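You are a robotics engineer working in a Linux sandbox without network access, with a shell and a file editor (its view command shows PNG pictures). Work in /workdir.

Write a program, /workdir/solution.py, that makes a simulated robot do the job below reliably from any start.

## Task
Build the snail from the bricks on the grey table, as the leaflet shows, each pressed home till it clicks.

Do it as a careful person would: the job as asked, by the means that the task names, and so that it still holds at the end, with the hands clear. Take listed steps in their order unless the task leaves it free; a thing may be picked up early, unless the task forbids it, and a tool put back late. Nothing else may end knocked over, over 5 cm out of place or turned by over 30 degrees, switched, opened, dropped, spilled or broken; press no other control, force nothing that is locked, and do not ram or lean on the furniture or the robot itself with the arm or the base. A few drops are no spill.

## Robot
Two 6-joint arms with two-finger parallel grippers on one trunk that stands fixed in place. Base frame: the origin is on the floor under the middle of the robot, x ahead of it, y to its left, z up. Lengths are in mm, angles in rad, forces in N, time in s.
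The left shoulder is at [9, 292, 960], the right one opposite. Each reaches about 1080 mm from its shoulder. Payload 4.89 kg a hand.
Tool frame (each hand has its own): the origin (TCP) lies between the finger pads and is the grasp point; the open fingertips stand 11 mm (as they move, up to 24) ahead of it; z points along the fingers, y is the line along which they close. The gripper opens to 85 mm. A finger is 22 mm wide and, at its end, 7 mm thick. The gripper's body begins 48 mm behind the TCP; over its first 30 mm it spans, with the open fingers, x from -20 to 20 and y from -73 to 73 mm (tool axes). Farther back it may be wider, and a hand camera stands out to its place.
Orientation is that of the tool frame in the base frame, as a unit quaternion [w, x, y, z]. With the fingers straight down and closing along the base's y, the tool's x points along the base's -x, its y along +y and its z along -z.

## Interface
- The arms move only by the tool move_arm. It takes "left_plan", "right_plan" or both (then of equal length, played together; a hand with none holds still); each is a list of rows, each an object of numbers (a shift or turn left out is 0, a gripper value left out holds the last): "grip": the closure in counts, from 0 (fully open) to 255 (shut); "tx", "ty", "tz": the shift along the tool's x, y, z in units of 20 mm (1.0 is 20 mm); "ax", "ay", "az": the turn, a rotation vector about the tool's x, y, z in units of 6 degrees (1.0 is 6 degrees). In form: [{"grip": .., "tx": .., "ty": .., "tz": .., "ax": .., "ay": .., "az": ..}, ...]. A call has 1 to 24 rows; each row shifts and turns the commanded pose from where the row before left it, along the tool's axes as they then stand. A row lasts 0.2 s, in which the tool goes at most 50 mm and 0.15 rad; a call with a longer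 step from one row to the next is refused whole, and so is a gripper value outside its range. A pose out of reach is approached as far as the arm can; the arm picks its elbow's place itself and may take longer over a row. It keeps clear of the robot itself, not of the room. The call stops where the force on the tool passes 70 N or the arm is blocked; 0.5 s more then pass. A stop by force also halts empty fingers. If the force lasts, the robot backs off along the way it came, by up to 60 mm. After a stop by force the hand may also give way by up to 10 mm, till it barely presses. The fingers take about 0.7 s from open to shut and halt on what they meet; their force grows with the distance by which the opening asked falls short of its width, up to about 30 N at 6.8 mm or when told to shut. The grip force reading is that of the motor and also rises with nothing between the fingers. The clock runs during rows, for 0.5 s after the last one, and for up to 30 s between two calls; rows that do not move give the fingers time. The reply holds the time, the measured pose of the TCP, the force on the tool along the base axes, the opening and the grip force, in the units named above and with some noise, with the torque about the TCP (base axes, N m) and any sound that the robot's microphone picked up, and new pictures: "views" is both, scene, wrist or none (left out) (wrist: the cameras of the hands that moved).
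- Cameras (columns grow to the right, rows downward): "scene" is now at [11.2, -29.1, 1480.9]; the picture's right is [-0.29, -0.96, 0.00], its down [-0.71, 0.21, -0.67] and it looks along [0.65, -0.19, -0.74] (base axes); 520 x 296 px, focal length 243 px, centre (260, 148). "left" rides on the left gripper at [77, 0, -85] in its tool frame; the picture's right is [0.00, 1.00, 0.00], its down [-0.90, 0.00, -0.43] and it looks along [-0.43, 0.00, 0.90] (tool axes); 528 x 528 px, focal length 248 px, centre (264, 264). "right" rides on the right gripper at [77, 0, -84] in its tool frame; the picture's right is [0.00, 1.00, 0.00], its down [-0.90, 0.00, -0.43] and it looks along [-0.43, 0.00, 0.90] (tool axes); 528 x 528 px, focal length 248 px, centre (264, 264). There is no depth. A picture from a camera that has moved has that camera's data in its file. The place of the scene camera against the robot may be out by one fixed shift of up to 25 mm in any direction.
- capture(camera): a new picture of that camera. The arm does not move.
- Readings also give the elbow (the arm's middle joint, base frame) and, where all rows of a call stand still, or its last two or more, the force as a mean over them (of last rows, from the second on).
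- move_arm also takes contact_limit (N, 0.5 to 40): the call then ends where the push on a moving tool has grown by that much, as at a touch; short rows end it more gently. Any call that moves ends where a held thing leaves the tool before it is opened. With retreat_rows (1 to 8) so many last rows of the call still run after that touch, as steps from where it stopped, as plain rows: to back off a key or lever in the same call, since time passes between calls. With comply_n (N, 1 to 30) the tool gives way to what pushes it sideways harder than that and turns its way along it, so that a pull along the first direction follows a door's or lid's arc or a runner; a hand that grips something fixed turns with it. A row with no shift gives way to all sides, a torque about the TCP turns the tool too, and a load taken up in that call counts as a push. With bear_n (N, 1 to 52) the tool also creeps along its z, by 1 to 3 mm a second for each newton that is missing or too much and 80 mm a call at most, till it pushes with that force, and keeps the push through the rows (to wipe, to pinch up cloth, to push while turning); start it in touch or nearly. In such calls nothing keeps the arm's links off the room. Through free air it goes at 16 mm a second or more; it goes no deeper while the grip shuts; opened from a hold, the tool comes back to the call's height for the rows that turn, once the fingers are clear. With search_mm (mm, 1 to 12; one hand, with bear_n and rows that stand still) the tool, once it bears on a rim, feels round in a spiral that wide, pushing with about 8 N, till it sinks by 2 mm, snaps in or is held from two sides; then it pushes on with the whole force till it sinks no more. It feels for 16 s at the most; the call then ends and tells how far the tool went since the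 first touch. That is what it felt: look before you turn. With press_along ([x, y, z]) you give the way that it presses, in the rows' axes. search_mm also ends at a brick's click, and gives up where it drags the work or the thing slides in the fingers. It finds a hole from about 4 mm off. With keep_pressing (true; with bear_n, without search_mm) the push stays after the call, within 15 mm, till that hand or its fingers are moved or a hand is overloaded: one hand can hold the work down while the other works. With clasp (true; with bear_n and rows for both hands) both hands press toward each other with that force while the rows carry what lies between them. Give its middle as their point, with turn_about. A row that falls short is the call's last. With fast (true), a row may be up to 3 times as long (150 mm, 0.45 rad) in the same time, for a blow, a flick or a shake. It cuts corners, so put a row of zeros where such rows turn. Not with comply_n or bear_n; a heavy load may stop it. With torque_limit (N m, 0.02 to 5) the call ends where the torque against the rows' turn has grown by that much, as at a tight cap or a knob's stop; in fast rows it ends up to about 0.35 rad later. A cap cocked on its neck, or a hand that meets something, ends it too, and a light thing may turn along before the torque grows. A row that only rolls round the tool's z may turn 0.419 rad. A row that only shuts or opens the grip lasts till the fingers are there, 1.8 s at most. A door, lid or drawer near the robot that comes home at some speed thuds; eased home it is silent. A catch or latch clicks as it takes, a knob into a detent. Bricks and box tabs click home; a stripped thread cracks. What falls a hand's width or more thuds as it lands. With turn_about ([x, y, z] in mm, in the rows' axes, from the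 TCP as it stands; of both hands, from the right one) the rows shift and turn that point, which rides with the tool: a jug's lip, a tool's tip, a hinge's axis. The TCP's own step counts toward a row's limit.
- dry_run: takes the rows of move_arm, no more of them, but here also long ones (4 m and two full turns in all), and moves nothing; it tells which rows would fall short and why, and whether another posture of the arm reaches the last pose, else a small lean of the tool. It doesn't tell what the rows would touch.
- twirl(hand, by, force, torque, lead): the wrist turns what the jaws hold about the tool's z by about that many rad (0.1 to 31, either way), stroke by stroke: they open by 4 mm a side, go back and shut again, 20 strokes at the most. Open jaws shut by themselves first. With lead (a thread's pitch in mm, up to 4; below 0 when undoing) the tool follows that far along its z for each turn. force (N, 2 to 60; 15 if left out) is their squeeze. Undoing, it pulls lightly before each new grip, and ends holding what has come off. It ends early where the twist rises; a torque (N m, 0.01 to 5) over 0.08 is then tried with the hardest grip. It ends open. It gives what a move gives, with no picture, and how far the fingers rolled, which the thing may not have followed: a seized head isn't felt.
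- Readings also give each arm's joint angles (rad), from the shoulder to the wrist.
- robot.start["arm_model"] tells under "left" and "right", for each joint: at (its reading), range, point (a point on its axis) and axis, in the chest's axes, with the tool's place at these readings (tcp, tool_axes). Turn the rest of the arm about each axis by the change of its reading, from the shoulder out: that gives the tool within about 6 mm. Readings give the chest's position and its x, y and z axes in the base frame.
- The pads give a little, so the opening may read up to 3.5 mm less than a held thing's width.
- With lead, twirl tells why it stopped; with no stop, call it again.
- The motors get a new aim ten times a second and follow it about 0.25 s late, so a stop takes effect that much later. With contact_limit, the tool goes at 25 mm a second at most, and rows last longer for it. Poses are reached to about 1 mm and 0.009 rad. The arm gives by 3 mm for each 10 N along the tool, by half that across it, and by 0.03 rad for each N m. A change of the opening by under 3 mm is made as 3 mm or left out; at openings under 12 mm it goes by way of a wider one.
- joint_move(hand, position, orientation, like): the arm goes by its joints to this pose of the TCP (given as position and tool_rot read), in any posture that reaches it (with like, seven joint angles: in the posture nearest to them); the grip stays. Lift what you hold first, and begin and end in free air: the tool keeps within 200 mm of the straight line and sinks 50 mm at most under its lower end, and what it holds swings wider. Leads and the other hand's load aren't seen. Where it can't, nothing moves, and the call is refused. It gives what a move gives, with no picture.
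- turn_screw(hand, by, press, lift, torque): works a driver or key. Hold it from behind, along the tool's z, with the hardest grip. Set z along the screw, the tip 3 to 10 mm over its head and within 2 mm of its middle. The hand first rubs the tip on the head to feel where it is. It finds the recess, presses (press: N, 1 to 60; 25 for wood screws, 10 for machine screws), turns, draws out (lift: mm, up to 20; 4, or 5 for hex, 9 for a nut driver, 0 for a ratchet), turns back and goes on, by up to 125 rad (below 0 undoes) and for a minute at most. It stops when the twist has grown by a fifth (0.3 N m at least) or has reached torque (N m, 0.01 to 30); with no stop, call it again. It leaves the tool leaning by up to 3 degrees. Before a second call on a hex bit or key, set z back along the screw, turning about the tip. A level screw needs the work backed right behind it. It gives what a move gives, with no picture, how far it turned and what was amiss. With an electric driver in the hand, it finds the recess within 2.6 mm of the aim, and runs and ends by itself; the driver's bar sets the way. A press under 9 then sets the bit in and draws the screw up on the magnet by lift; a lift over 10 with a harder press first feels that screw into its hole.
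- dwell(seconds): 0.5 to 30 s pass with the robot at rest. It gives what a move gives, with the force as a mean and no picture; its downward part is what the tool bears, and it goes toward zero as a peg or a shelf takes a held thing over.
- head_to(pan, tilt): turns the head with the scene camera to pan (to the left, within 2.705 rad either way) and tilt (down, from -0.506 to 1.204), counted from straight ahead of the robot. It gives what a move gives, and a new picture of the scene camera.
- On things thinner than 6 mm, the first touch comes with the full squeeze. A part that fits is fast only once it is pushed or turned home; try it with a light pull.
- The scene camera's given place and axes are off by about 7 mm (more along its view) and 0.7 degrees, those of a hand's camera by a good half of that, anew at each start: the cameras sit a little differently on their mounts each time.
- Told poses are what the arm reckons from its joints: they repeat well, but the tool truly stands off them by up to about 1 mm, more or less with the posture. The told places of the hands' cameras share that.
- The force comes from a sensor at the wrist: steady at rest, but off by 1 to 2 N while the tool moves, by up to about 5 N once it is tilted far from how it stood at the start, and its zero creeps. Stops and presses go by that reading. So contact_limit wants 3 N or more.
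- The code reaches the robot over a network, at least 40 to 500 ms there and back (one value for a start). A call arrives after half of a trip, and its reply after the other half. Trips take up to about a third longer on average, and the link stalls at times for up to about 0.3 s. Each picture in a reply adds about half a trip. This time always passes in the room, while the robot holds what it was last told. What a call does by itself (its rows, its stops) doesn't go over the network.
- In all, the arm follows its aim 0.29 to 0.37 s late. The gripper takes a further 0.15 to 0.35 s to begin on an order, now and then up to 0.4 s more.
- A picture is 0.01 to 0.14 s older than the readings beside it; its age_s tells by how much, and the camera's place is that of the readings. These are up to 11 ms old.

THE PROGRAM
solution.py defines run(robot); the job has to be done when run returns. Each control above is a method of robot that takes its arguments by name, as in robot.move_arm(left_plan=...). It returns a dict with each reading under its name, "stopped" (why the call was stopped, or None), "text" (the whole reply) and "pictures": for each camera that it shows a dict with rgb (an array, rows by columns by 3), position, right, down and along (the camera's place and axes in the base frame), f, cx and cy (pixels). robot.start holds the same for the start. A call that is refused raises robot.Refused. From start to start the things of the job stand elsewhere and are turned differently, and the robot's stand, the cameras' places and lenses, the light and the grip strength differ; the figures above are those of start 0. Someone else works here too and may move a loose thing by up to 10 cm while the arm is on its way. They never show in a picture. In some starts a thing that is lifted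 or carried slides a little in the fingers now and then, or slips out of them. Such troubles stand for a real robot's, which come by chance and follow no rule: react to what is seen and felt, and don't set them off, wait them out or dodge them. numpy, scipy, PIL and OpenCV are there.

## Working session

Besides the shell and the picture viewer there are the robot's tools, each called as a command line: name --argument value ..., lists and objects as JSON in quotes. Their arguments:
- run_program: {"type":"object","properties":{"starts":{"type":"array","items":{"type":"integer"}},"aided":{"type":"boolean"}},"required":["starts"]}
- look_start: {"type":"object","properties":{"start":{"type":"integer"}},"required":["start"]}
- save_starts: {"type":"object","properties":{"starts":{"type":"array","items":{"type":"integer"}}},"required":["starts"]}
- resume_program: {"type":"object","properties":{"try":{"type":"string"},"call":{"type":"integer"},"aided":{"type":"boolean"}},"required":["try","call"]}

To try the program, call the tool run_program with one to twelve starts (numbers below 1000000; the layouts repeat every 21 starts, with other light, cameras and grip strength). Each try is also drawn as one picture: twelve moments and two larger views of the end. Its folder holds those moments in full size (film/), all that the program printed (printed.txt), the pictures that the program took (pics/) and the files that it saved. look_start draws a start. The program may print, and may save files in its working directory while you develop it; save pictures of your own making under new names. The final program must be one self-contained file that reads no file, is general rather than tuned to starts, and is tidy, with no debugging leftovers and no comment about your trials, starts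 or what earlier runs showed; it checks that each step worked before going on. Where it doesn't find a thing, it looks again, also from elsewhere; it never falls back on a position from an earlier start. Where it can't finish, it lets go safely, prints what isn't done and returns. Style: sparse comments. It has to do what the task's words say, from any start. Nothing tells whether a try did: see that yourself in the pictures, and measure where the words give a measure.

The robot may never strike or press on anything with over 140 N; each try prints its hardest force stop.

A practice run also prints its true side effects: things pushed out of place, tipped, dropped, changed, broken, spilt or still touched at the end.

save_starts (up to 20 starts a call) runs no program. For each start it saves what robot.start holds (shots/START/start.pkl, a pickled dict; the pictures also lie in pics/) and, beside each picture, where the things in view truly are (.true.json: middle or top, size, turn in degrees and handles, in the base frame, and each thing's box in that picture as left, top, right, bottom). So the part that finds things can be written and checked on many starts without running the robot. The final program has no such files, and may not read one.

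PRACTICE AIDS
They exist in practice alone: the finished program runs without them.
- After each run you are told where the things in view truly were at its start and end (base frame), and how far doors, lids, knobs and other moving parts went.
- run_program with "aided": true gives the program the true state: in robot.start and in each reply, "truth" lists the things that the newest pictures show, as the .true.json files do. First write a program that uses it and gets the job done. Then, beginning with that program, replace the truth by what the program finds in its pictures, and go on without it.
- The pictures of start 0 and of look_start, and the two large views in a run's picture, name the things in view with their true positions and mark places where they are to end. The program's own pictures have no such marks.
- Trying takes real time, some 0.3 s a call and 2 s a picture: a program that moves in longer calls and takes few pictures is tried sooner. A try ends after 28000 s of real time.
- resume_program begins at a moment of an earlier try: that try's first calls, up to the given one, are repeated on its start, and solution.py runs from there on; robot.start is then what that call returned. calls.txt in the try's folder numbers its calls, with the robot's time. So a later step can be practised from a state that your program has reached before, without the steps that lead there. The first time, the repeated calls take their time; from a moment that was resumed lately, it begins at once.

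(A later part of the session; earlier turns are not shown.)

```bash
cd /workdir; cat src/b_vision.py
```

```text
# ---------------------------------------------------------------- pictures

def told_camera(picture):
    u, _, vt = np.linalg.svd(np.array([picture[k] for k in ("right", "down", "along")], float).T)
    return frame(picture["position"], u @ vt)


class View:
    """A picture with its camera's pose and a mask of what the gripper leaves free."""

    def __init__(self, picture, mount=np.eye(4), tool=None, gap=85.0):
        self.rgb = np.asarray(picture["rgb"], np.float32)
        self.f, self.centre = float(picture["f"]), np.array([picture["cx"], picture["cy"]]) - 0.5
        self.told, self.tool = told_camera(picture), tool
        self.remount(mount)
        self.bright = np.log(cv2.GaussianBlur(self.rgb.max(2), (0, 0), 0.6) + 12)
        red, green, blue = cv2.split(cv2.GaussianBlur(self.rgb, (0, 0), 0.6))
        self.tones = cv2.merge([red - green, green - blue, (red + green + blue) / 4])
        self.free = np.ones(self.rgb.shape[:2], np.uint8)
        if tool is not None:
            for part in finger_parts(gap):
                self.paint(self.free, apply(tool, part), 0)
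            self.free = cv2.erode(self.free, np.ones((5, 5), np.uint8))
        grey = np.median(self.rgb[self.free > 0], axis=0) + 1
        hue, self.saturation, value = cv2.split(cv2.cvtColor(cv2.merge([red, green, blue]) / grey, cv2.COLOR_RGB2HSV))
        hue = (hue + 60) % 360 - 60
        self.colour = np.zeros_like(self.free)
        for name, (low, high) in HUES.items():
            vivid = self.saturation * np.minimum(value * 2, 1) > (0.15 if name == "pink" else 0.22)
            self.colour[vivid & (hue > low) & (hue <= high)] = COLOURS.index(name)

    def remount(self, mount):
        self.pose = self.told @ mount
        self.eye = self.pose[:3, 3]

    def project(self, points):
        local = (points - self.eye) @ self.pose[:3, :3]
        return self.centre + self.f * local[..., :2] / np.maximum(local[..., 2:], 1.0)

    def rays(self, pixels):
        xy = (np.asarray(pixels, float) - self.centre) / self.f
        return xy @ self.pose[:3, :2].T + self.pose[:3, 2]

    def on_level(self, pixels, z):
        rays = self.rays(pixels)
        return self.eye + rays * (z - self.eye[2]) / np.minimum(rays[..., 2:], -1e-3)

    def paint(self, image, points, value, corner=(0, 0)):
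        outline = (np.clip(self.project(points) - corner, -1e4, 1e4) * 16).astype(np.int32)
        cv2.fillConvexPoly(image, cv2.convexHull(outline), value, shift=4)

    def shows(self, points, blockers=()):
        seen = sample(self.free, self.project(points), cv2.INTER_NEAREST) > 0
        seen &= (points - self.eye) @ self.pose[:3, 2] > 20
        for shape, T in blockers:
            back = inv(T)
            seen &= ~shape.hides(apply(back, self.eye), apply(back, points))
        return seen


def sample(image, pixels, how=cv2.INTER_LINEAR):
    grid = np.ascontiguousarray(np.clip(pixels, -9, 9e3), np.float32)
    values = cv2.remap(image, grid.reshape(-1, grid.shape[-2], 2), None, how)
    return values.reshape(grid.shape[:-1] + image.shape[2:])


class StudMap:
    """How much each place of a plane looks like the bright rim of a hollow stud."""

    def __init__(self, view, plane, half, step=0.25):
        self.step, self.first = step, -np.array(half, float) - 7
        xs, ys = (np.arange(a, -a, step) for a in self.first)
        points = np.stack(np.broadcast_arrays(xs[None], ys[:, None], 0.0), -1)
        pixels = np.clip(view.project(apply(plane, points)), -9, 9e3).astype(np.float32)
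        self.image = cv2.remap(view.bright, pixels, None, cv2.INTER_CUBIC, borderMode=cv2.BORDER_REPLICATE)
        reach = np.arange(-round(7 / step), round(7 / step) + 1) * step
        radius = np.hypot(reach[None], reach[:, None])
        bands = [np.exp(-((radius - r) / 0.6) ** 2) for r in (3.85, 2.1, 5.6)]
        kernel = sum(w * band / band.sum() for w, band in zip((1, -0.6, -0.4), bands))
        self.score = cv2.filter2D(self.image, -1, kernel.astype(np.float32))

    def roundness(self, xy):
        """Contrast between rim and hole that holds for three quarters of the way round."""
        ring = np.array([heading(a)[:2] for a in np.arange(16) * np.pi / 8])
        rim, hole = (sample(self.image, (xy[:, None] + ring * r - self.first) / self.step) for r in (3.85, 2.1))
        return np.quantile(rim - hole, 0.25, axis=1)

    def studs(self):
        rows, columns = np.nonzero((self.score > 0.04) & (self.score == cv2.dilate(self.score, np.ones((13, 13)))))
        xy = self.first + np.c_[columns, rows] * self.step
        return xy[self.roundness(xy) > 0.015] if len(xy) else xy

    def peaks(self, xy, reach):
        """The best place near each point, and whether it is a clear stud."""
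        n = int(reach / self.step) + 1
        cells = np.round((xy - self.first) / self.step).astype(int)
        found, clear = xy.copy(), np.zeros(len(xy), bool)
        for k, (i, j) in enumerate(cells):
            patch = self.score[j - n:j + n + 1, i - n:i + n + 1]
            b, a = np.unravel_index(patch.argmax(), patch.shape)
            if 0 < min(a, b) and max(a, b) < 2 * n and patch[b, a] > 0.04:
                lines = patch[b, a - 1:a + 2], patch[b - 1:b + 2, a]
                fine = [(v[2] - v[0]) / (2 * (2 * v[1] - v[0] - v[2]) + 1e-9) for v in lines]
                found[k] = self.first + (np.array([i + a - n, j + b - n]) + fine) * self.step
                clear[k] = True
        return found, clear & (self.roundness(found) > 0.015)


def find_studs(view, shape, T, blockers, reach):
    """Index and pixel of each stud that is found, and the number that should be in view."""
    rims = shape.studs[:, None] + box((-4, 4), (-4, 4), [0])
    seen = np.flatnonzero(view.shows(apply(T, rims.reshape(-1, 3)), blockers).reshape(-1, 4).all(1))
    if not len(seen) or (view.eye - T[:3, 3]) @ T[:3, 2] < 0.35 * norm(view.eye - T[:3, 3]):
        return seen[:0], np.zeros((0, 2)), 0
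    plane = T @ frame(UP * shape.studs[0, 2])
    xy, clear = StudMap(view, plane, shape.size[:2] / 2).peaks(shape.studs[seen, :2], reach)
    return seen[clear], view.project(apply(plane, np.c_[xy, np.zeros(len(xy))]))[clear], len(seen)


def find_edges(view, shape, T, blockers, reach):
    """Model points on visible edges, their normals in the picture, the edge pixels found, and their strength."""
    eye = apply(inv(T), view.eye)
    sight = unit(eye - shape.edge)
    a, b = (shape.face_a * sight).sum(1), (shape.face_b * sight).sum(1)
    use = np.where(shape.sharp, (np.maximum(a, b) > 0.03) & (abs(np.minimum(a, b)) > 0.08), a * b < 0)
    use[use] = view.shows(apply(T, shape.edge[use]), [(shape, T), *blockers]) if use.any() else []
    points = shape.edge[use]
    if not len(points):
        return points, np.zeros((0, 2)), np.zeros((0, 2)), np.zeros(0, bool)
    pixels = view.project(apply(T, points))
    along = unit(view.project(apply(T, points + shape.tangent[use])) - pixels)
    normals = along[:, ::-1] * (1, -1)
    steps = np.arange(-reach - 0.5, reach + 0.51, 0.25)
    line = pixels[:, None] + steps[:, None] * normals[:, None]
    profile = sum(sample(view.tones, line + s * along[:, None], cv2.INTER_CUBIC) for s in (-1, 0, 1)) / 3
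    change = norm(profile[:, 4:] - profile[:, :-4])
    peak = (change[:, 1:-1] >= change[:, 2:]) & (change[:, 1:-1] > change[:, :-2])
    best = (change[:, 1:-1] * peak * np.exp(-(steps[3:-3] / reach) ** 2)).argmax(1)
    rows = np.arange(len(points))
    low, mid, high = (change[rows, best + k] for k in range(3))
    offset = steps[3:-3][best] + 0.125 * (high - low) / np.maximum(2 * mid - low - high, 1e-6)
    return points, normals, pixels + offset[:, None] * normals, peak[rows, best] & (mid > 3.0)


class Fit:
    """A pose fitted to the studs and edges in one view; sigma holds it near its start along and about the axes."""

    def __init__(self, view, shape, T, sigma, blockers=(), reaches=(3.0, 1.5, 1.0), axes=None):
        start, step = T if axes is None else axes, np.zeros(6)
        rest = inv(start) @ T
        scale = view.f / norm(view.eye - T[:3, 3])
        for reach in reaches:
            self.ids, self.pixels, self.due = find_studs(view, shape, T, blockers, reach + 0.3)
            points, normals, pixels, strong = find_edges(view, shape, T, blockers, max(1.5, reach * scale))

            def misses(x):
                pose = start @ nudge(x) @ rest
                return (view.project(apply(pose, shape.studs[self.ids])) - self.pixels,
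                        ((view.project(apply(pose, points)) - pixels) * normals).sum(1))

            def residuals(x):
                studs, edges = misses(x)
                return np.r_[studs.ravel() / 0.2, edges[strong] / 0.7]

            for tolerance in (reach * 3, reach * 1.5, reach * 1.5):
                r = residuals(step)
                J = np.array([residuals(step + d) - r for d in np.eye(6) * 1e-4]).T * 1e4
                w = 1 / (1 + (r / tolerance) ** 2)
                prior = 1 / np.square(sigma)
                step = step - np.linalg.solve((J.T * w) @ J + np.diag(prior), (J.T * w) @ r + prior * step)
            T = start @ nudge(step) @ rest
        studs, edges = misses(step)
        good = norm(studs) < max(0.7, 0.45 * scale)
        self.T, self.ids, self.pixels = T, self.ids[good], self.pixels[good]
        self.stud_share = good.sum() / max(self.due, 1)
        self.edge_count = len(points)
        self.edge_share = (strong & (abs(edges) < max(0.7, 0.4 * scale))).sum() / max(len(points), 1)
        self.dbg = (points, normals, pixels, strong, edges, studs)




def overlap(view, shape, T, colour, mask):
    """Shares of the silhouette that are in view and that have the colour, and the colour's share just outside."""
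    points = apply(T, shape.outline)
    depth = (points - view.eye) @ view.pose[:3, 2]
    pixels = view.project(points)
    if depth.min() < 30 or np.ptp(pixels, axis=0).max() > 600:
        return 0.0, 0.0, 0.0
    band = int(3 * view.f / depth.mean()) + 2
    low, high = pixels.min(0).astype(int) - band - 2, pixels.max(0).astype(int) + band + 2
    grid = np.stack(np.meshgrid(np.arange(low[0], high[0]), np.arange(low[1], high[1])), -1)
    free, match = sample(mask, grid, cv2.INTER_NEAREST) > 0, sample(view.colour, grid, cv2.INTER_NEAREST) == colour
    body = np.zeros(free.shape, np.uint8)
    view.paint(body, points, 1, low)
    distance = cv2.distanceTransform(1 - body, cv2.DIST_L2, 3)
    inner, rim = cv2.erode(body, np.ones((3, 3))) > 0, (distance > 1.5) & (distance <= band)
    fill, spill = ((match & free & part).sum() / max((free & part).sum(), 1) for part in (inner, rim))
    return min(free[inner].mean(), free[rim].mean()), fill, spill * (colour > 0)


def match_views(a, b):
    """Pixel pairs of the same features in two views."""
    sift = cv2.SIFT_create(contrastThreshold=0.015)
    found = [sift.detectAndCompute(cv2.cvtColor(v.rgb.astype(np.uint8), cv2.COLOR_RGB2GRAY), v.free) for v in (a, b)]
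    if min(len(keys) for keys, _ in found) < 2:
        return np.zeros((0, 2)), np.zeros((0, 2))
    pixels = [np.array([key.pt for key in keys]) - 0.25 for keys, _ in found]
    planes = unit(np.cross(b.eye - a.eye, a.rays(pixels[0])))
    possible = abs(planes @ unit(b.rays(pixels[1])).T) < 2.5 / a.f
    unlike = np.where(possible, cdist(found[0][1], found[1][1]), 1e3)
    best, (first, second) = unlike.argmin(1), np.sort(unlike, axis=1)[:, :2].T
    good = (first < 0.7 * second) & (first < 260) & (unlike.argmin(0)[best] == np.arange(len(best)))
    return pixels[0][good], pixels[1][best[good]]


def triangulate(a, b, pixels_a, pixels_b):
    u, v = unit(a.rays(pixels_a)), unit(b.rays(pixels_b))
    normal = np.cross(u, v)
    distance = (np.cross(b.eye - a.eye, v) * normal).sum(1) / np.maximum((normal ** 2).sum(1), 1e-9)
    return a.eye + u * distance[:, None], (distance > 120) & (distance < 900)


class Leaflet:
    """The leaning A3 sheet, fitted to points on it, and the wall behind its stand."""

    WIDTH, HEIGHT, DEPTH = 420, 297, 126

    def __init__(self, points, level):
        weights = np.ones(len(points))
        for _ in range(5):
            middle = np.average(points, axis=0, weights=weights)
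            normal = np.linalg.svd((points - middle) * weights[:, None], full_matrices=False)[2][2]
            weights = 1 / (1 + ((points - middle) @ normal / 3) ** 2)
        normal = normal * np.sign(normal[2])
        along = unit(np.cross(UP, normal))
        rise = np.cross(normal, along)
        left, right = np.quantile((points - middle) @ along, (0.01, 0.99))
        origin = middle + along * (left + right) / 2 - rise * (middle[2] - level) / rise[2]
        self.face = frame(origin, np.c_[along, rise, normal])
        self.foot = flat(*origin, np.arctan2(along[1], along[0]))
        self.printed, half = (right - left) / 2, max(self.WIDTH - (right - left) / 2, self.WIDTH / 2)
        sheet = apply(self.face, box((-half, half), (0, self.HEIGHT), [0]))
        self.planes = planes_of(np.vstack([sheet, apply(self.foot, box((-half, half), [self.DEPTH], (0, self.HEIGHT)))]))
        self.wall = np.r_[-self.foot[:3, 1], self.foot[:3, 1] @ origin + self.DEPTH][None]

    @staticmethod
    def pick(points):
        """Which points lie on the best plane that leans back a little."""
        best, random = np.zeros(len(points), bool), np.random.default_rng(0)
        for _ in range(1500 if len(points) > 3 else 0):
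            a, b, c = points[random.choice(len(points), 3, replace=False)]
            normal = unit(np.cross(b - a, c - a))
            if 0.1 < abs(normal[2]) < 0.5:
                near = (abs((points - a) @ normal) < 5) & (norm(points - a) < 480)
                best = near if near.sum() > best.sum() else best
        return best

    def mask(self, view):
        rows, columns = view.free.shape
        rays = view.rays(np.stack(np.meshgrid(np.arange(columns), np.arange(rows)), -1)) @ self.face[:3, :3]
        eye = apply(inv(self.face), view.eye)
        t = -eye[2] / np.where(abs(rays[..., 2]) < 1e-9, 1e-9, rays[..., 2])
        x, y = eye[0] + t * rays[..., 0], eye[1] + t * rays[..., 1]
        view.free[(t > 0) & (abs(x) < self.printed + 25) & (y > 5) & (y < self.HEIGHT)] = 0
```

```bash
cd /workdir; cat src/c_arm.py src/d_table.py
```

```text
# ---------------------------------------------------------------- the arm

FINGERS_DOWN = np.diag([-1.0, 1.0, -1.0])


def tool_pose(position, yaw, pitch=0.0, roll=0.0):
    """Fingers down with the camera looking toward yaw; pitch swings the fingertips that way."""
    return frame(position, turn((0, 0, yaw)) @ turn((0, -pitch, 0)) @ turn((roll, 0, 0)) @ FINGERS_DOWN)


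def raised(T, height):
    return frame(UP * height) @ T


class Arm:
    """One arm: its kinematics, and moves to poses in the base frame."""

    def __init__(self, robot, hand):
        self.robot, self.hand = robot, hand
        self.read(robot.start)
        self.aim = self.pose
        model = robot.start["arm_model"][hand]
        point, axis = np.array(model["point"]), unit(np.array(model["axis"]))
        self.base = point[0] + robot.start["chest position"]
        self.upper, self.fore = (norm(np.cross(point[j] - point[i], axis[1])) for i, j in ((1, 3), (3, 4)))
        self.offset, self.elbow_offset, self.fore_offset = ((point[i] - point[0]) @ axis[1] for i in (5, 3, 4))
        self.link = abs((point[6] - point[5]) @ axis[5])
        self.length = abs((model["tcp"] - point[5]) @ axis[6])
        self.spin_range = min(np.abs(model["range"][6]))

    def read(self, reply):
        self.reply = reply
        w, x, y, z = reply[self.hand + "_tool_rot"]
        self.pose = frame(reply[self.hand + "_position"], Rotation.from_quat([x, y, z, w]).as_matrix())
        self.gap = reply[self.hand + "_finger_gap"]
        self.force = np.array(reply.get(self.hand + "_mean force", reply[self.hand + "_wrist_force"]))

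    def posture(self, T):
        """Wrist, forearm and elbow points, the reach to spare and the last joint's angle."""
        centre = T[:3, 3] - T[:3, 2] * self.length
        out = centre - self.base
        angle = np.arctan2(out[1], out[0]) - np.arcsin(np.clip(self.offset / norm(out[:2]), -1, 1))
        ahead, left = heading(angle), heading(angle + np.pi / 2)
        link = unit(np.cross(T[:3, 2], left))
        joint = centre - link * self.link
        r, z = (joint - self.base) @ ahead, joint[2] - self.base[2]
        span = np.hypot(r, z)
        bend = np.arccos(np.clip((span ** 2 + self.upper ** 2 - self.fore ** 2) / (2 * span * self.upper), -1, 1))
        lift = np.arctan2(z, r) + bend
        elbow = self.base + self.upper * (ahead * np.cos(lift) + UP * np.sin(lift)) + left * self.fore_offset
        spin = np.arctan2(link @ T[:3, 1], -link @ T[:3, 0])
        chain = np.array([centre, joint, joint + left * (self.fore_offset - self.offset), elbow])
        return chain, min(self.upper + self.fore - span, span - 230), spin

    def between(self, A, B, step=45.0, angle=0.14):
        """Poses along the straight line from A to B, turning the way that the last joint allows."""
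        spin = self.posture(A)[2], self.posture(B)[2]
        swing = unit(np.cross(A[:3, 2], B[:3, 2])) * np.arccos(np.clip(A[:3, 2] @ B[:3, 2], -1, 1))
        roll = rotvec((turn(swing) @ A[:3, :3]).T @ B[:3, :3])[2]
        roll = spin[1] - spin[0] + wrap(roll - spin[1] + spin[0])
        count = int(max(norm(B[:3, 3] - A[:3, 3]) / step, np.hypot(norm(swing), roll) / angle)) + 1
        return [frame(A[:3, 3] + (B[:3, 3] - A[:3, 3]) * s, turn(swing * s) @ A[:3, :3] @ turn(UP * roll * s))
                for s in np.arange(1, count + 1) / count]

    def call(self, rows, **options):
        self.read(self.robot.move_arm(**{self.hand + "_plan": rows}, **options))
        return self.reply["stopped"]

    def follow(self, poses, gap=None, look=False, **options):
        """Plays the poses as rows; returns why it was stopped, if it was."""
        rows, before = [], self.aim
        for T in poses:
            step = inv(before) @ T
            values = np.r_[step[:3, 3] / 20, np.degrees(rotvec(step[:3, :3])) / 6]
            rows.append(dict(zip(("tx", "ty", "tz", "ax", "ay", "az"), map(float, values))))
            before = T
        if gap is not None:
            rows[0]["grip"] = int(np.clip(round((85 - gap) * 3), 0, 255))
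        if look:
            rows.append({"tx": 0.0})
        stopped = None
        while rows and not stopped:
            views = {"views": "wrist"} if look and len(rows) <= 24 else {}
            stopped = self.call(rows[:24], **views, **options)
            rows = rows[24:]
        self.aim = self.pose if stopped else before
        return stopped

    def go(self, T, step=45.0, **options):
        return self.follow(self.between(self.aim, T, step), **options)

    def grip(self, gap, look=False):
        return self.follow([self.aim], gap=gap, look=look)




# ---------------------------------------------------------------- what is where

class Brick:
    def __init__(self, colour, kind, pose):
        self.colour, self.kind, self.shape, self.pose = colour, kind, SHAPES[kind], pose
        self.seen = None

    @property
    def middle(self):
        return apply(self.pose, self.shape.middle)

    @property
    def upright(self):
        return self.pose[2, 2] > 0.995


class Table:
    """The things on the table, kept up to date from the pictures."""

    def __init__(self):
        self.level = self.leaflet = self.plate = None
        self.built, self.loose, self.ground = [], [], []
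        self.plate_seen, self.spill, self.lost_at = False, 0.12, None

    def structure(self):
        return [(part.shape, self.plate @ part.pose) for part in self.built]

    def missing(self):
        wanted = [step[:2] for step in SNAIL[len(self.built):]]
        for brick in self.loose:
            if (brick.colour, brick.kind) in wanted:
                wanted.remove((brick.colour, brick.kind))
        return wanted

    def footprint(self, view):
        """A level frame in the middle of what the view shows well."""
        ahead = view.pose[:3, 2] / max(-view.pose[2, 2], 0.5) * (view.eye[2] - self.level)
        return frame([*(view.eye + ahead * 0.6)[:2], self.level])

    def guess_plate(self, view):
        """The pose whose outline takes in the most green and the least grey."""
        plane, cells = self.footprint(view), np.arange(-360, 361, 3.0)
        points = apply(plane, box(cells, cells, [THICK + 1])).reshape(len(cells), len(cells), 3)
        worth = np.choose(view.colour, [-1.0 if c == "white" else float(c == "green") for c in COLOURS]) * view.free
        worth = sample(worth.astype(np.float32), view.project(points)) * 9
        worth[(points - view.eye) @ view.pose[:3, 2] < 30] = 0
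        half = SHAPES["plate"].size[:2] / 2

        def within(T, places):
            return np.clip((half - abs(apply(inv(T), places)[..., :2])).min(-1) / 3 + 0.5, 0, 1)

        known = -np.inf if self.plate is None else (worth * within(self.plate, points)).sum()
        best, pose = max(known + 700, 2500), self.plate
        if worth.clip(min=0).sum() > best:
            patch = box(cells[88:-88], cells[88:-88], [0]).reshape(65, 65, 3)
            for yaw in np.arange(0, np.pi, 0.06):
                score = cv2.filter2D(worth, -1, within(flat(0, 0, 0, yaw), patch), borderType=cv2.BORDER_CONSTANT)
                if score.max() > best:
                    best, place = score.max(), points[np.unravel_index(score.argmax(), score.shape)]
                    before = 0 if self.plate is None else yaw_of(self.plate)
                    pose = flat(*place[:2], self.level, before + wrap(yaw - before, np.pi))
        return pose

    def fit_plate(self, view, blockers=(), height=0.4):
        T = self.guess_plate(view)
        if T is None:
            return None
        blockers = [*blockers, *((part.shape, T @ part.pose) for part in self.built)]
        reaches = (3, 1.5, 1) if T is self.plate and height < 1 else (6, 4, 2, 1)
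        fit = Fit(view, SHAPES["plate"], frame([*T[:2, 3], self.level], T[:3, :3]), (5, 5, height, 1e-5, 1e-5, 0.1),
                  blockers, reaches)
        return fit if fit.stud_share > 0.7 and len(fit.ids) >= (5 if T is self.plate else 14) else None

    def judge(self, view, mask, brick):
        """Fits the brick to the view; returns how much of it is in view and how well it agrees."""
        colour = COLOURS.index(brick.colour)
        seen, fill, _ = overlap(view, brick.shape, brick.pose, colour, mask)
        if seen < 0.5 or fill < 0.4:
            return brick.pose, seen, 0.0
        start = flat(*brick.pose[:3, 3], 0)
        fit = Fit(view, brick.shape, brick.pose, (5, 5, 1e-3, 1e-5, 1e-5, 0.15), axes=start)
        seen, fill, spill = overlap(view, brick.shape, fit.T, colour, mask)
        studs = fit.stud_share if fit.due else fit.edge_share
        return fit.T, seen, (2 * studs + fit.edge_share + fill) / 4 - spill / 2

    def stud_guesses(self, view, mask, wanted):
        """Upright bricks that pairs of studs hint at."""
        plane = self.footprint(view) @ frame(UP * (HIGH + STUD))
        xy = StudMap(view, plane, (240, 240), 0.5).studs()
        studs = apply(plane, np.c_[xy, np.zeros(len(xy))])
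        if len(studs) < 2:
            return
        studs = studs[(sample(mask, view.project(studs), cv2.INTER_NEAREST) > 0) & view.shows(studs)]
        for i, j in np.argwhere(abs(cdist(studs, studs) - PITCH) < 1.3):
            across = studs[j] - studs[i]
            between = studs[i] + across * [[0.25], [0.5], [0.75]]
            colours = sample(view.colour, view.project(between), cv2.INTER_NEAREST)
            pair = flat(*between[1, :2], self.level, np.arctan2(-across[0], across[1]))
            for colour, kind in wanted:
                if COLOURS.index(colour) == colours.max():
                    T = pair @ frame([-SHAPES[kind].studs[0, 0], 0, 0])
                    if (cdist(apply(T, SHAPES[kind].studs), studs).min(1) < 2.5).mean() > 0.7:
                        yield Brick(colour, kind, T)

    def accept(self, view, mask, guesses):
        """Takes the best of the guesses in, as far as they stand the test and keep out of each other."""
        ranked = []
        for brick in guesses:
            seen, fill, spill = overlap(view, brick.shape, brick.pose, COLOURS.index(brick.colour), mask)
            if seen > 0.95 and fill > 0.6 and spill < self.spill and self.sharp(view, brick.middle):
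                ranked.append((fill - spill, brick))
        taken = []
        for _, brick in sorted(ranked, key=lambda entry: -entry[0]):
            if all(norm(brick.middle - other.middle) > 28 for other in taken):
                brick.pose, _, agreement = self.judge(view, mask, brick)
                if agreement > 0.8:
                    brick.seen = view
                    taken.append(brick)
                    self.add(brick)

    def add(self, brick):
        self.loose = [other for other in self.loose if norm(other.middle - brick.middle) > 22]
        twins = [other for other in self.loose if (other.colour, other.kind) == (brick.colour, brick.kind)]
        if twins and (brick.colour, brick.kind) not in self.missing():
            self.loose.remove(min(twins, key=lambda other: norm(other.middle - brick.middle)))
        self.loose.append(brick)
        self.ground.append(brick.middle[:2])

    @staticmethod
    def sharp(view, point):
        sight = view.eye - point
        return norm(sight) < 340 and unit(sight)[2] > 0.45

    def update(self, view, held=()):
        """Brings the plate and the loose bricks up to date; held lists shapes that are in neither."""
        fit = self.fit_plate(view, [*held, *((brick.shape, brick.pose) for brick in self.loose)])
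        self.plate_seen = fit is not None
        if fit:
            self.plate = flat(*fit.T[:3, 3], yaw_of(fit.T))
            self.ground.extend(apply(self.plate, box((-60, 60), (-30, 30), [0]))[:, :2])
        mask = view.free.copy()
        for shape, T in [*held, *self.structure()]:
            view.paint(mask, apply(T, shape.outline), 0)
        rest = mask.copy()
        for brick in list(self.loose):
            if self.sharp(view, brick.middle):
                pose, seen, agreement = self.judge(view, mask, brick)
                brick.seen = view if agreement > 0.75 else None
                if brick.seen:
                    brick.pose = pose
                    view.paint(rest, apply(pose, brick.shape.outline), 0)
                elif seen > 0.85:
                    self.loose.remove(brick)
        wanted = sorted({step[:2] for step in SNAIL[len(self.built):]})
        self.accept(view, mask, self.stud_guesses(view, rest, wanted))

    def clearance(self, points, radius=0.0, skip=()):
        """How far balls round the points keep from the table top and from everything on and behind it."""
        points = points.reshape(-1, 3)
        least = min(points[:, 2].min() - self.level, outside(self.leaflet.planes, points).min() - 4,
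                    outside(self.leaflet.wall, points).min() - 8)
        low = points[points[:, 2] < self.level + 120 + radius]
        things = [(brick.shape, brick.pose) for brick in self.loose if brick not in skip]
        if self.plate is not None:
            things += [(part.shape, self.plate @ part.pose) for part in self.built if part not in skip]
            things.append((SHAPES["plate"], self.plate))
        for shape, T in things:
            near = low[norm(low[:, :2] - T[:2, 3]) < shape.size[0] + 40 + radius]
            if len(near):
                least = min(least, outside(shape.bounds, apply(inv(T), near)).min())
        return least - radius

    def carries(self, xy, slack=0.0):
        """Whether these places lie among those where things were seen to stand."""
        ground = np.array(self.ground)
        return outside(ConvexHull(ground).equations, xy) < slack
```

```bash
cd /workdir; cat src/e_hand.py
```

```text
# ---------------------------------------------------------------- moving and looking

class Worker:
    """The working arm: it moves round what stands on the table, and looks."""

    def __init__(self, robot, hand):
        self.arm, self.table = Arm(robot, hand), Table()
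        self.mount, self.camera = np.eye(4), inv(self.arm.pose) @ told_camera(robot.start["pictures"][hand])
        self.held = self.hold = None

    def slack(self, poses, gap, skip=(), load=None):
        """The least clearance of hand, load and arm over the poses; far below zero if one is out of reach."""
        balls = []
        for T in poses:
            chain, spare, spin = self.arm.posture(T)
            if spare < 3 or abs(spin) > self.arm.spin_range - 0.06:
                return -1e3
            balls.append(np.vstack([chain[0] - 30 * T[:3, 2], *np.linspace(chain[:-1], chain[1:], 4),
                                    np.linspace(chain[2], chain[3], 9)]))
        points = hand_points(round(gap))
        if load is not None:
            points = np.vstack([points, load])
        return min(self.table.clearance(np.array(balls), 45, skip),
                   self.table.clearance(np.array([apply(T, points) for T in poses]), 0, skip))

    def route(self, goal, gap):
        """Poses of a clear way to the goal, as low and as straight as may be."""
        arm, start = self.arm, self.arm.aim
        load = apply(self.hold, np.vstack([self.held.shape.edge, self.held.shape.outline])) if self.held else None
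        ends = self.slack([start], gap, load=load), self.slack([goal], gap, load=load)
        if ends[1] < 0:
            return None
        margin = min(14, min(ends) - 0.5)
        low, high = sorted((start[2, 3], goal[2, 3]))
        ways = itertools.product((high, high + 30, high + 70, high + 130, high + 220), (0, 50, 110, 200))
        for height, back in [(low, 0), *sorted(ways, key=sum)]:
            tops = [raised(T, max(height - T[2, 3], 0)) for T in (start, goal)]
            inner = [frame(unit((arm.base - T[:3, 3]) * (1, 1, 0)) * back) @ T for T in tops]
            for corners in ([start, tops[0], *inner, tops[1], goal], [start, *inner, goal])[:1 + (back > 0)]:
                legs = [arm.between(A, B, 40) for A, B in zip(corners, corners[1:]) if not np.allclose(A, B)]
                poses = [T for leg in legs for T in leg + leg[-1:]][:-1] or [goal]
                fine = [T for A, B in zip(corners, corners[1:]) for T in arm.between(A, B, 20, 0.15)]
                if self.slack(fine, gap, load=load) >= margin:
                    return poses
        return None

    def move(self, poses, **options):
        stopped = self.arm.follow(poses, **options)
        if self.held and (self.arm.gap < 20 or "left the tool" in (stopped or "")):
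            self.lose()
        if stopped and "contact_limit" not in options:
            raise Mishap("the arm was stopped: " + stopped)
        return stopped

    def lose(self):
        brick, self.held = self.held, None
        self.table.lost_at = self.arm.pose[:3, 3]
        raise Mishap(f"the {brick.colour} {brick.kind} left the fingers")

    def shift(self, goal, step=45.0, **options):
        return self.move(self.arm.between(self.arm.aim, goal, step), **options)

    def travel(self, goal, gap=None, look=False):
        poses = self.route(goal, max(gap or 0, self.arm.gap))
        if poses is None:
            raise Mishap("no clear way")
        self.move(poses, gap=gap, look=look)

    def view(self):
        """The picture that came with the last move, or a new one."""
        arm = self.arm
        pictures = arm.reply.get("pictures") or {}
        if arm.hand not in pictures:
            pictures = arm.robot.capture(camera=arm.hand)["pictures"]
        view = View(pictures[arm.hand], self.mount, arm.pose, arm.gap)
        if self.table.leaflet:
            self.table.leaflet.mask(view)
        return view

    def see(self):
        view = self.view()
        self.table.update(view, [(self.held.shape, self.arm.pose @ self.hold)] if self.held else [])
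        return view

    def look_at(self, point, distance=215, yaw=None):
        """Takes the camera to where it shows the point well, if there is such a place."""
        arm = self.arm
        spot = self.camera[:3, 3] + distance * np.array([-0.14, 0, 0.99])
        out = unit((point - arm.base) * (1, 1, 0))
        now, spin = yaw_of(arm.aim @ frame(axes=FINGERS_DOWN)), arm.posture(arm.aim)[2]
        options = []
        for tilt, change in itertools.product((0, 0.25, 0.5, 0.75), np.arange(-6, 6) * np.pi / 6):
            axes = turn(np.cross(out, UP) * tilt) @ tool_pose(0, (now if yaw is None else yaw) + change)[:3, :3]
            T = frame(point - axes @ spot, axes)
            effort = abs(arm.posture(T)[2] - spin) if yaw is None else 2 * abs(change)
            options.append((5 * tilt + effort, T))
        for _, T in sorted(options, key=lambda option: option[0]):
            poses = self.slack([T], 85) > 15 and self.route(T, 85)
            if poses:
                self.move(poses, gap=None if self.held else 85, look=True)
                return True
        return False

    def scout(self, target):
        """Finds the leaflet and the table's height in pairs of pictures from high up."""
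        arm, table = self.arm, self.table
        start = arm.pose[:3, 3] + UP * 40
        toward = np.arctan2(*(target - start)[1::-1])
        for yaw, pitch in ((toward, 0.3), (toward + 0.6, 0.3), (toward - 0.6, 0.3), (toward, 0)):
            views = []
            for side in (-50, 50):
                self.shift(tool_pose(start + heading(yaw + np.pi / 2) * side, yaw, pitch), look=True)
                views.append(self.view())
            pixels = match_views(*views)
            points, near = triangulate(*views, *pixels)
            points, pixels = points[near], [p[near] for p in pixels]
            sheet = Leaflet.pick(points)
            if sheet.sum() < 25:
                continue
            front = apply(inv(Leaflet(points[sheet], 0).face), points)[:, 2]
            coloured = sample(cv2.dilate(views[0].colour, np.ones((3, 3))), pixels[0], cv2.INTER_NEAREST) > 0
            heights = points[coloured & (front > 20) & (front < 300), 2]
            if len(heights) >= 5:
                table.level = np.median(heights) - 14
                table.leaflet = Leaflet(points[sheet], table.level)
                self.sheet_views = views, [p[sheet] for p in pixels]
                return views
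        raise GiveUp("the leaflet was not found")

    def spots(self, distance=170):
        """Places all along the table, the nearest to the hand first."""
        grid = apply(self.table.leaflet.foot, box(np.arange(-3, 4) * distance, [-140], [0]))
        grid = list(grid[norm(grid - self.arm.base) < 1200])
        while grid:
            yield grid.pop(int(norm(np.array(grid) - self.arm.pose[:3, 3]).argmin()))

    def first_plate(self, views):
        """Finds the plate while the table's height is known only roughly."""
        table = self.table
        for view in views:
            table.leaflet.mask(view)
        guesses = [T[:3, 3] for T in (table.guess_plate(view) for view in views) if T is not None]
        for spot in itertools.chain(guesses[:1], self.spots()):
            for _ in range(2):
                if not self.look_at(spot):
                    break
                view = self.view()
                guess, fit = table.guess_plate(view), table.fit_plate(view, height=15)
                if fit and len(fit.ids) > 40:
                    table.plate, table.level = fit.T, fit.T[2, 3]
                    table.update(view)
                    return
                if guess is None:
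                    break
                spot = guess[:3, 3]
        raise GiveUp("the plate was not found")

    def find_plate(self):
        table = self.table
        for spot in itertools.chain([table.plate[:3, 3]], self.spots()):
            if self.look_at(spot):
                self.see()
                if table.plate_seen:
                    return
        raise GiveUp("the plate was not found")

    def fingers_on_plate(self, drag=(0, 0, 0)):
        """Sets the shut fingertips on the plate's studs, where they can also go along the drag."""
        arm, table = self.arm, self.table
        plate, spin, options = table.plate, arm.posture(arm.aim)[2], []
        out = unit((plate[:3, 3] - arm.base) * (1, 1, 0))
        for place, quarter, tilt in itertools.product(box((0, -32, 32, -64, 64), (0, -32, 32), [THICK + STUD]),
                                                      range(4), (0, 0.3, 0.6)):
            axes = turn(np.cross(out, UP) * tilt) @ tool_pose(0, yaw_of(plate) + quarter * np.pi / 2)[:3, :3]
            T = frame(apply(plate, place) - axes[:, 2] * fingertip(0) + UP * 12 * tilt, axes)
            options.append((norm(place[:2]) / 25 + 15 * tilt + abs(arm.posture(T)[2] - spin), T))
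        for _, T in sorted(options, key=lambda option: option[0]):
            over, moved = raised(T, 35), frame(drag) @ raised(T, 8)
            if self.slack([over, raised(T, 8)], 0) > 5 and self.slack([moved], 0, [*table.loose, *table.built]) > 5:
                self.travel(over, gap=0, look=True)
                self.see()
                if not table.plate_seen or norm(table.plate[:2, 3] - plate[:2, 3]) > 8:
                    raise Mishap("the plate has moved")
                self.shift(raised(T, 12))
                if self.shift(raised(T, -9), 1.5, contact_limit=4):
                    return
                self.shift(over)
                raise Mishap("the fingers missed the plate")
        raise GiveUp("the plate is out of reach")

    def feel_level(self):
        self.fingers_on_plate()
        level = apply(self.arm.pose, hand_points(0))[:, 2].min() - STUD - THICK
        self.shift(raised(self.arm.aim, 40))
        return level

    def calibrate(self, level):
        """Works out how the camera sits on the hand from views of the plate."""
        table, plate, seen = self.table, SHAPES["plate"], []
        facing = np.arctan2(*(table.plate[:3, 3] - self.arm.base)[1::-1])
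        for yaw, offset, distance in ((0, -35, 175), (0, 35, 200), (1.5, 0, 180), (-1.5, 0, 180)):
            if self.look_at(apply(table.plate, [offset, 0, 0]), distance, facing + yaw):
                view = self.view()
                fit = table.fit_plate(view, height=5)
                if fit and len(fit.ids) > 25:
                    seen.append((view, fit))
        if len(seen) < 3:
            return False

        def residuals(x):
            for view, _ in seen:
                view.remount(nudge(x[:6]))
            T = flat(x[6], x[7], level, x[8])
            misses = [view.project(apply(T, plate.studs[fit.ids])) - fit.pixels for view, fit in seen]
            return np.r_[np.concatenate(misses).ravel() * 0.5, x[:3] / 4, x[3:6] / 0.005]

        result = least_squares(residuals, np.r_[np.zeros(6), table.plate[:2, 3], yaw_of(table.plate)])
        if np.std(residuals(result.x)[:-6]) > 0.25:
            return False
        self.mount, table.level, table.loose = nudge(result.x[:6]), level, []
        table.plate = flat(*result.x[6:8], level, result.x[8])
        views, pixels = self.sheet_views
        for view in views:
            view.remount(self.mount)
        table.leaflet = Leaflet(triangulate(*views, *pixels)[0], level)
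        for view, _ in seen:
            table.update(view)
        return True

    def search(self, done, near=None):
        """Looks along the table, and then again from elsewhere, till done() holds."""
        table = self.table
        rounds = [(220, None, 0.12), (190, 1.3, 0.12), (175, -1.3, 0.35)]
        for distance, yaw, table.spill in rounds:
            facing = None if yaw is None else yaw_of(table.leaflet.foot) + np.pi / 2 + yaw
            for spot in itertools.chain([] if near is None else [near], self.spots()):
                if done():
                    return True
                if self.look_at(np.r_[spot[:2], table.level], distance, facing):
                    self.see()
        return done()
```

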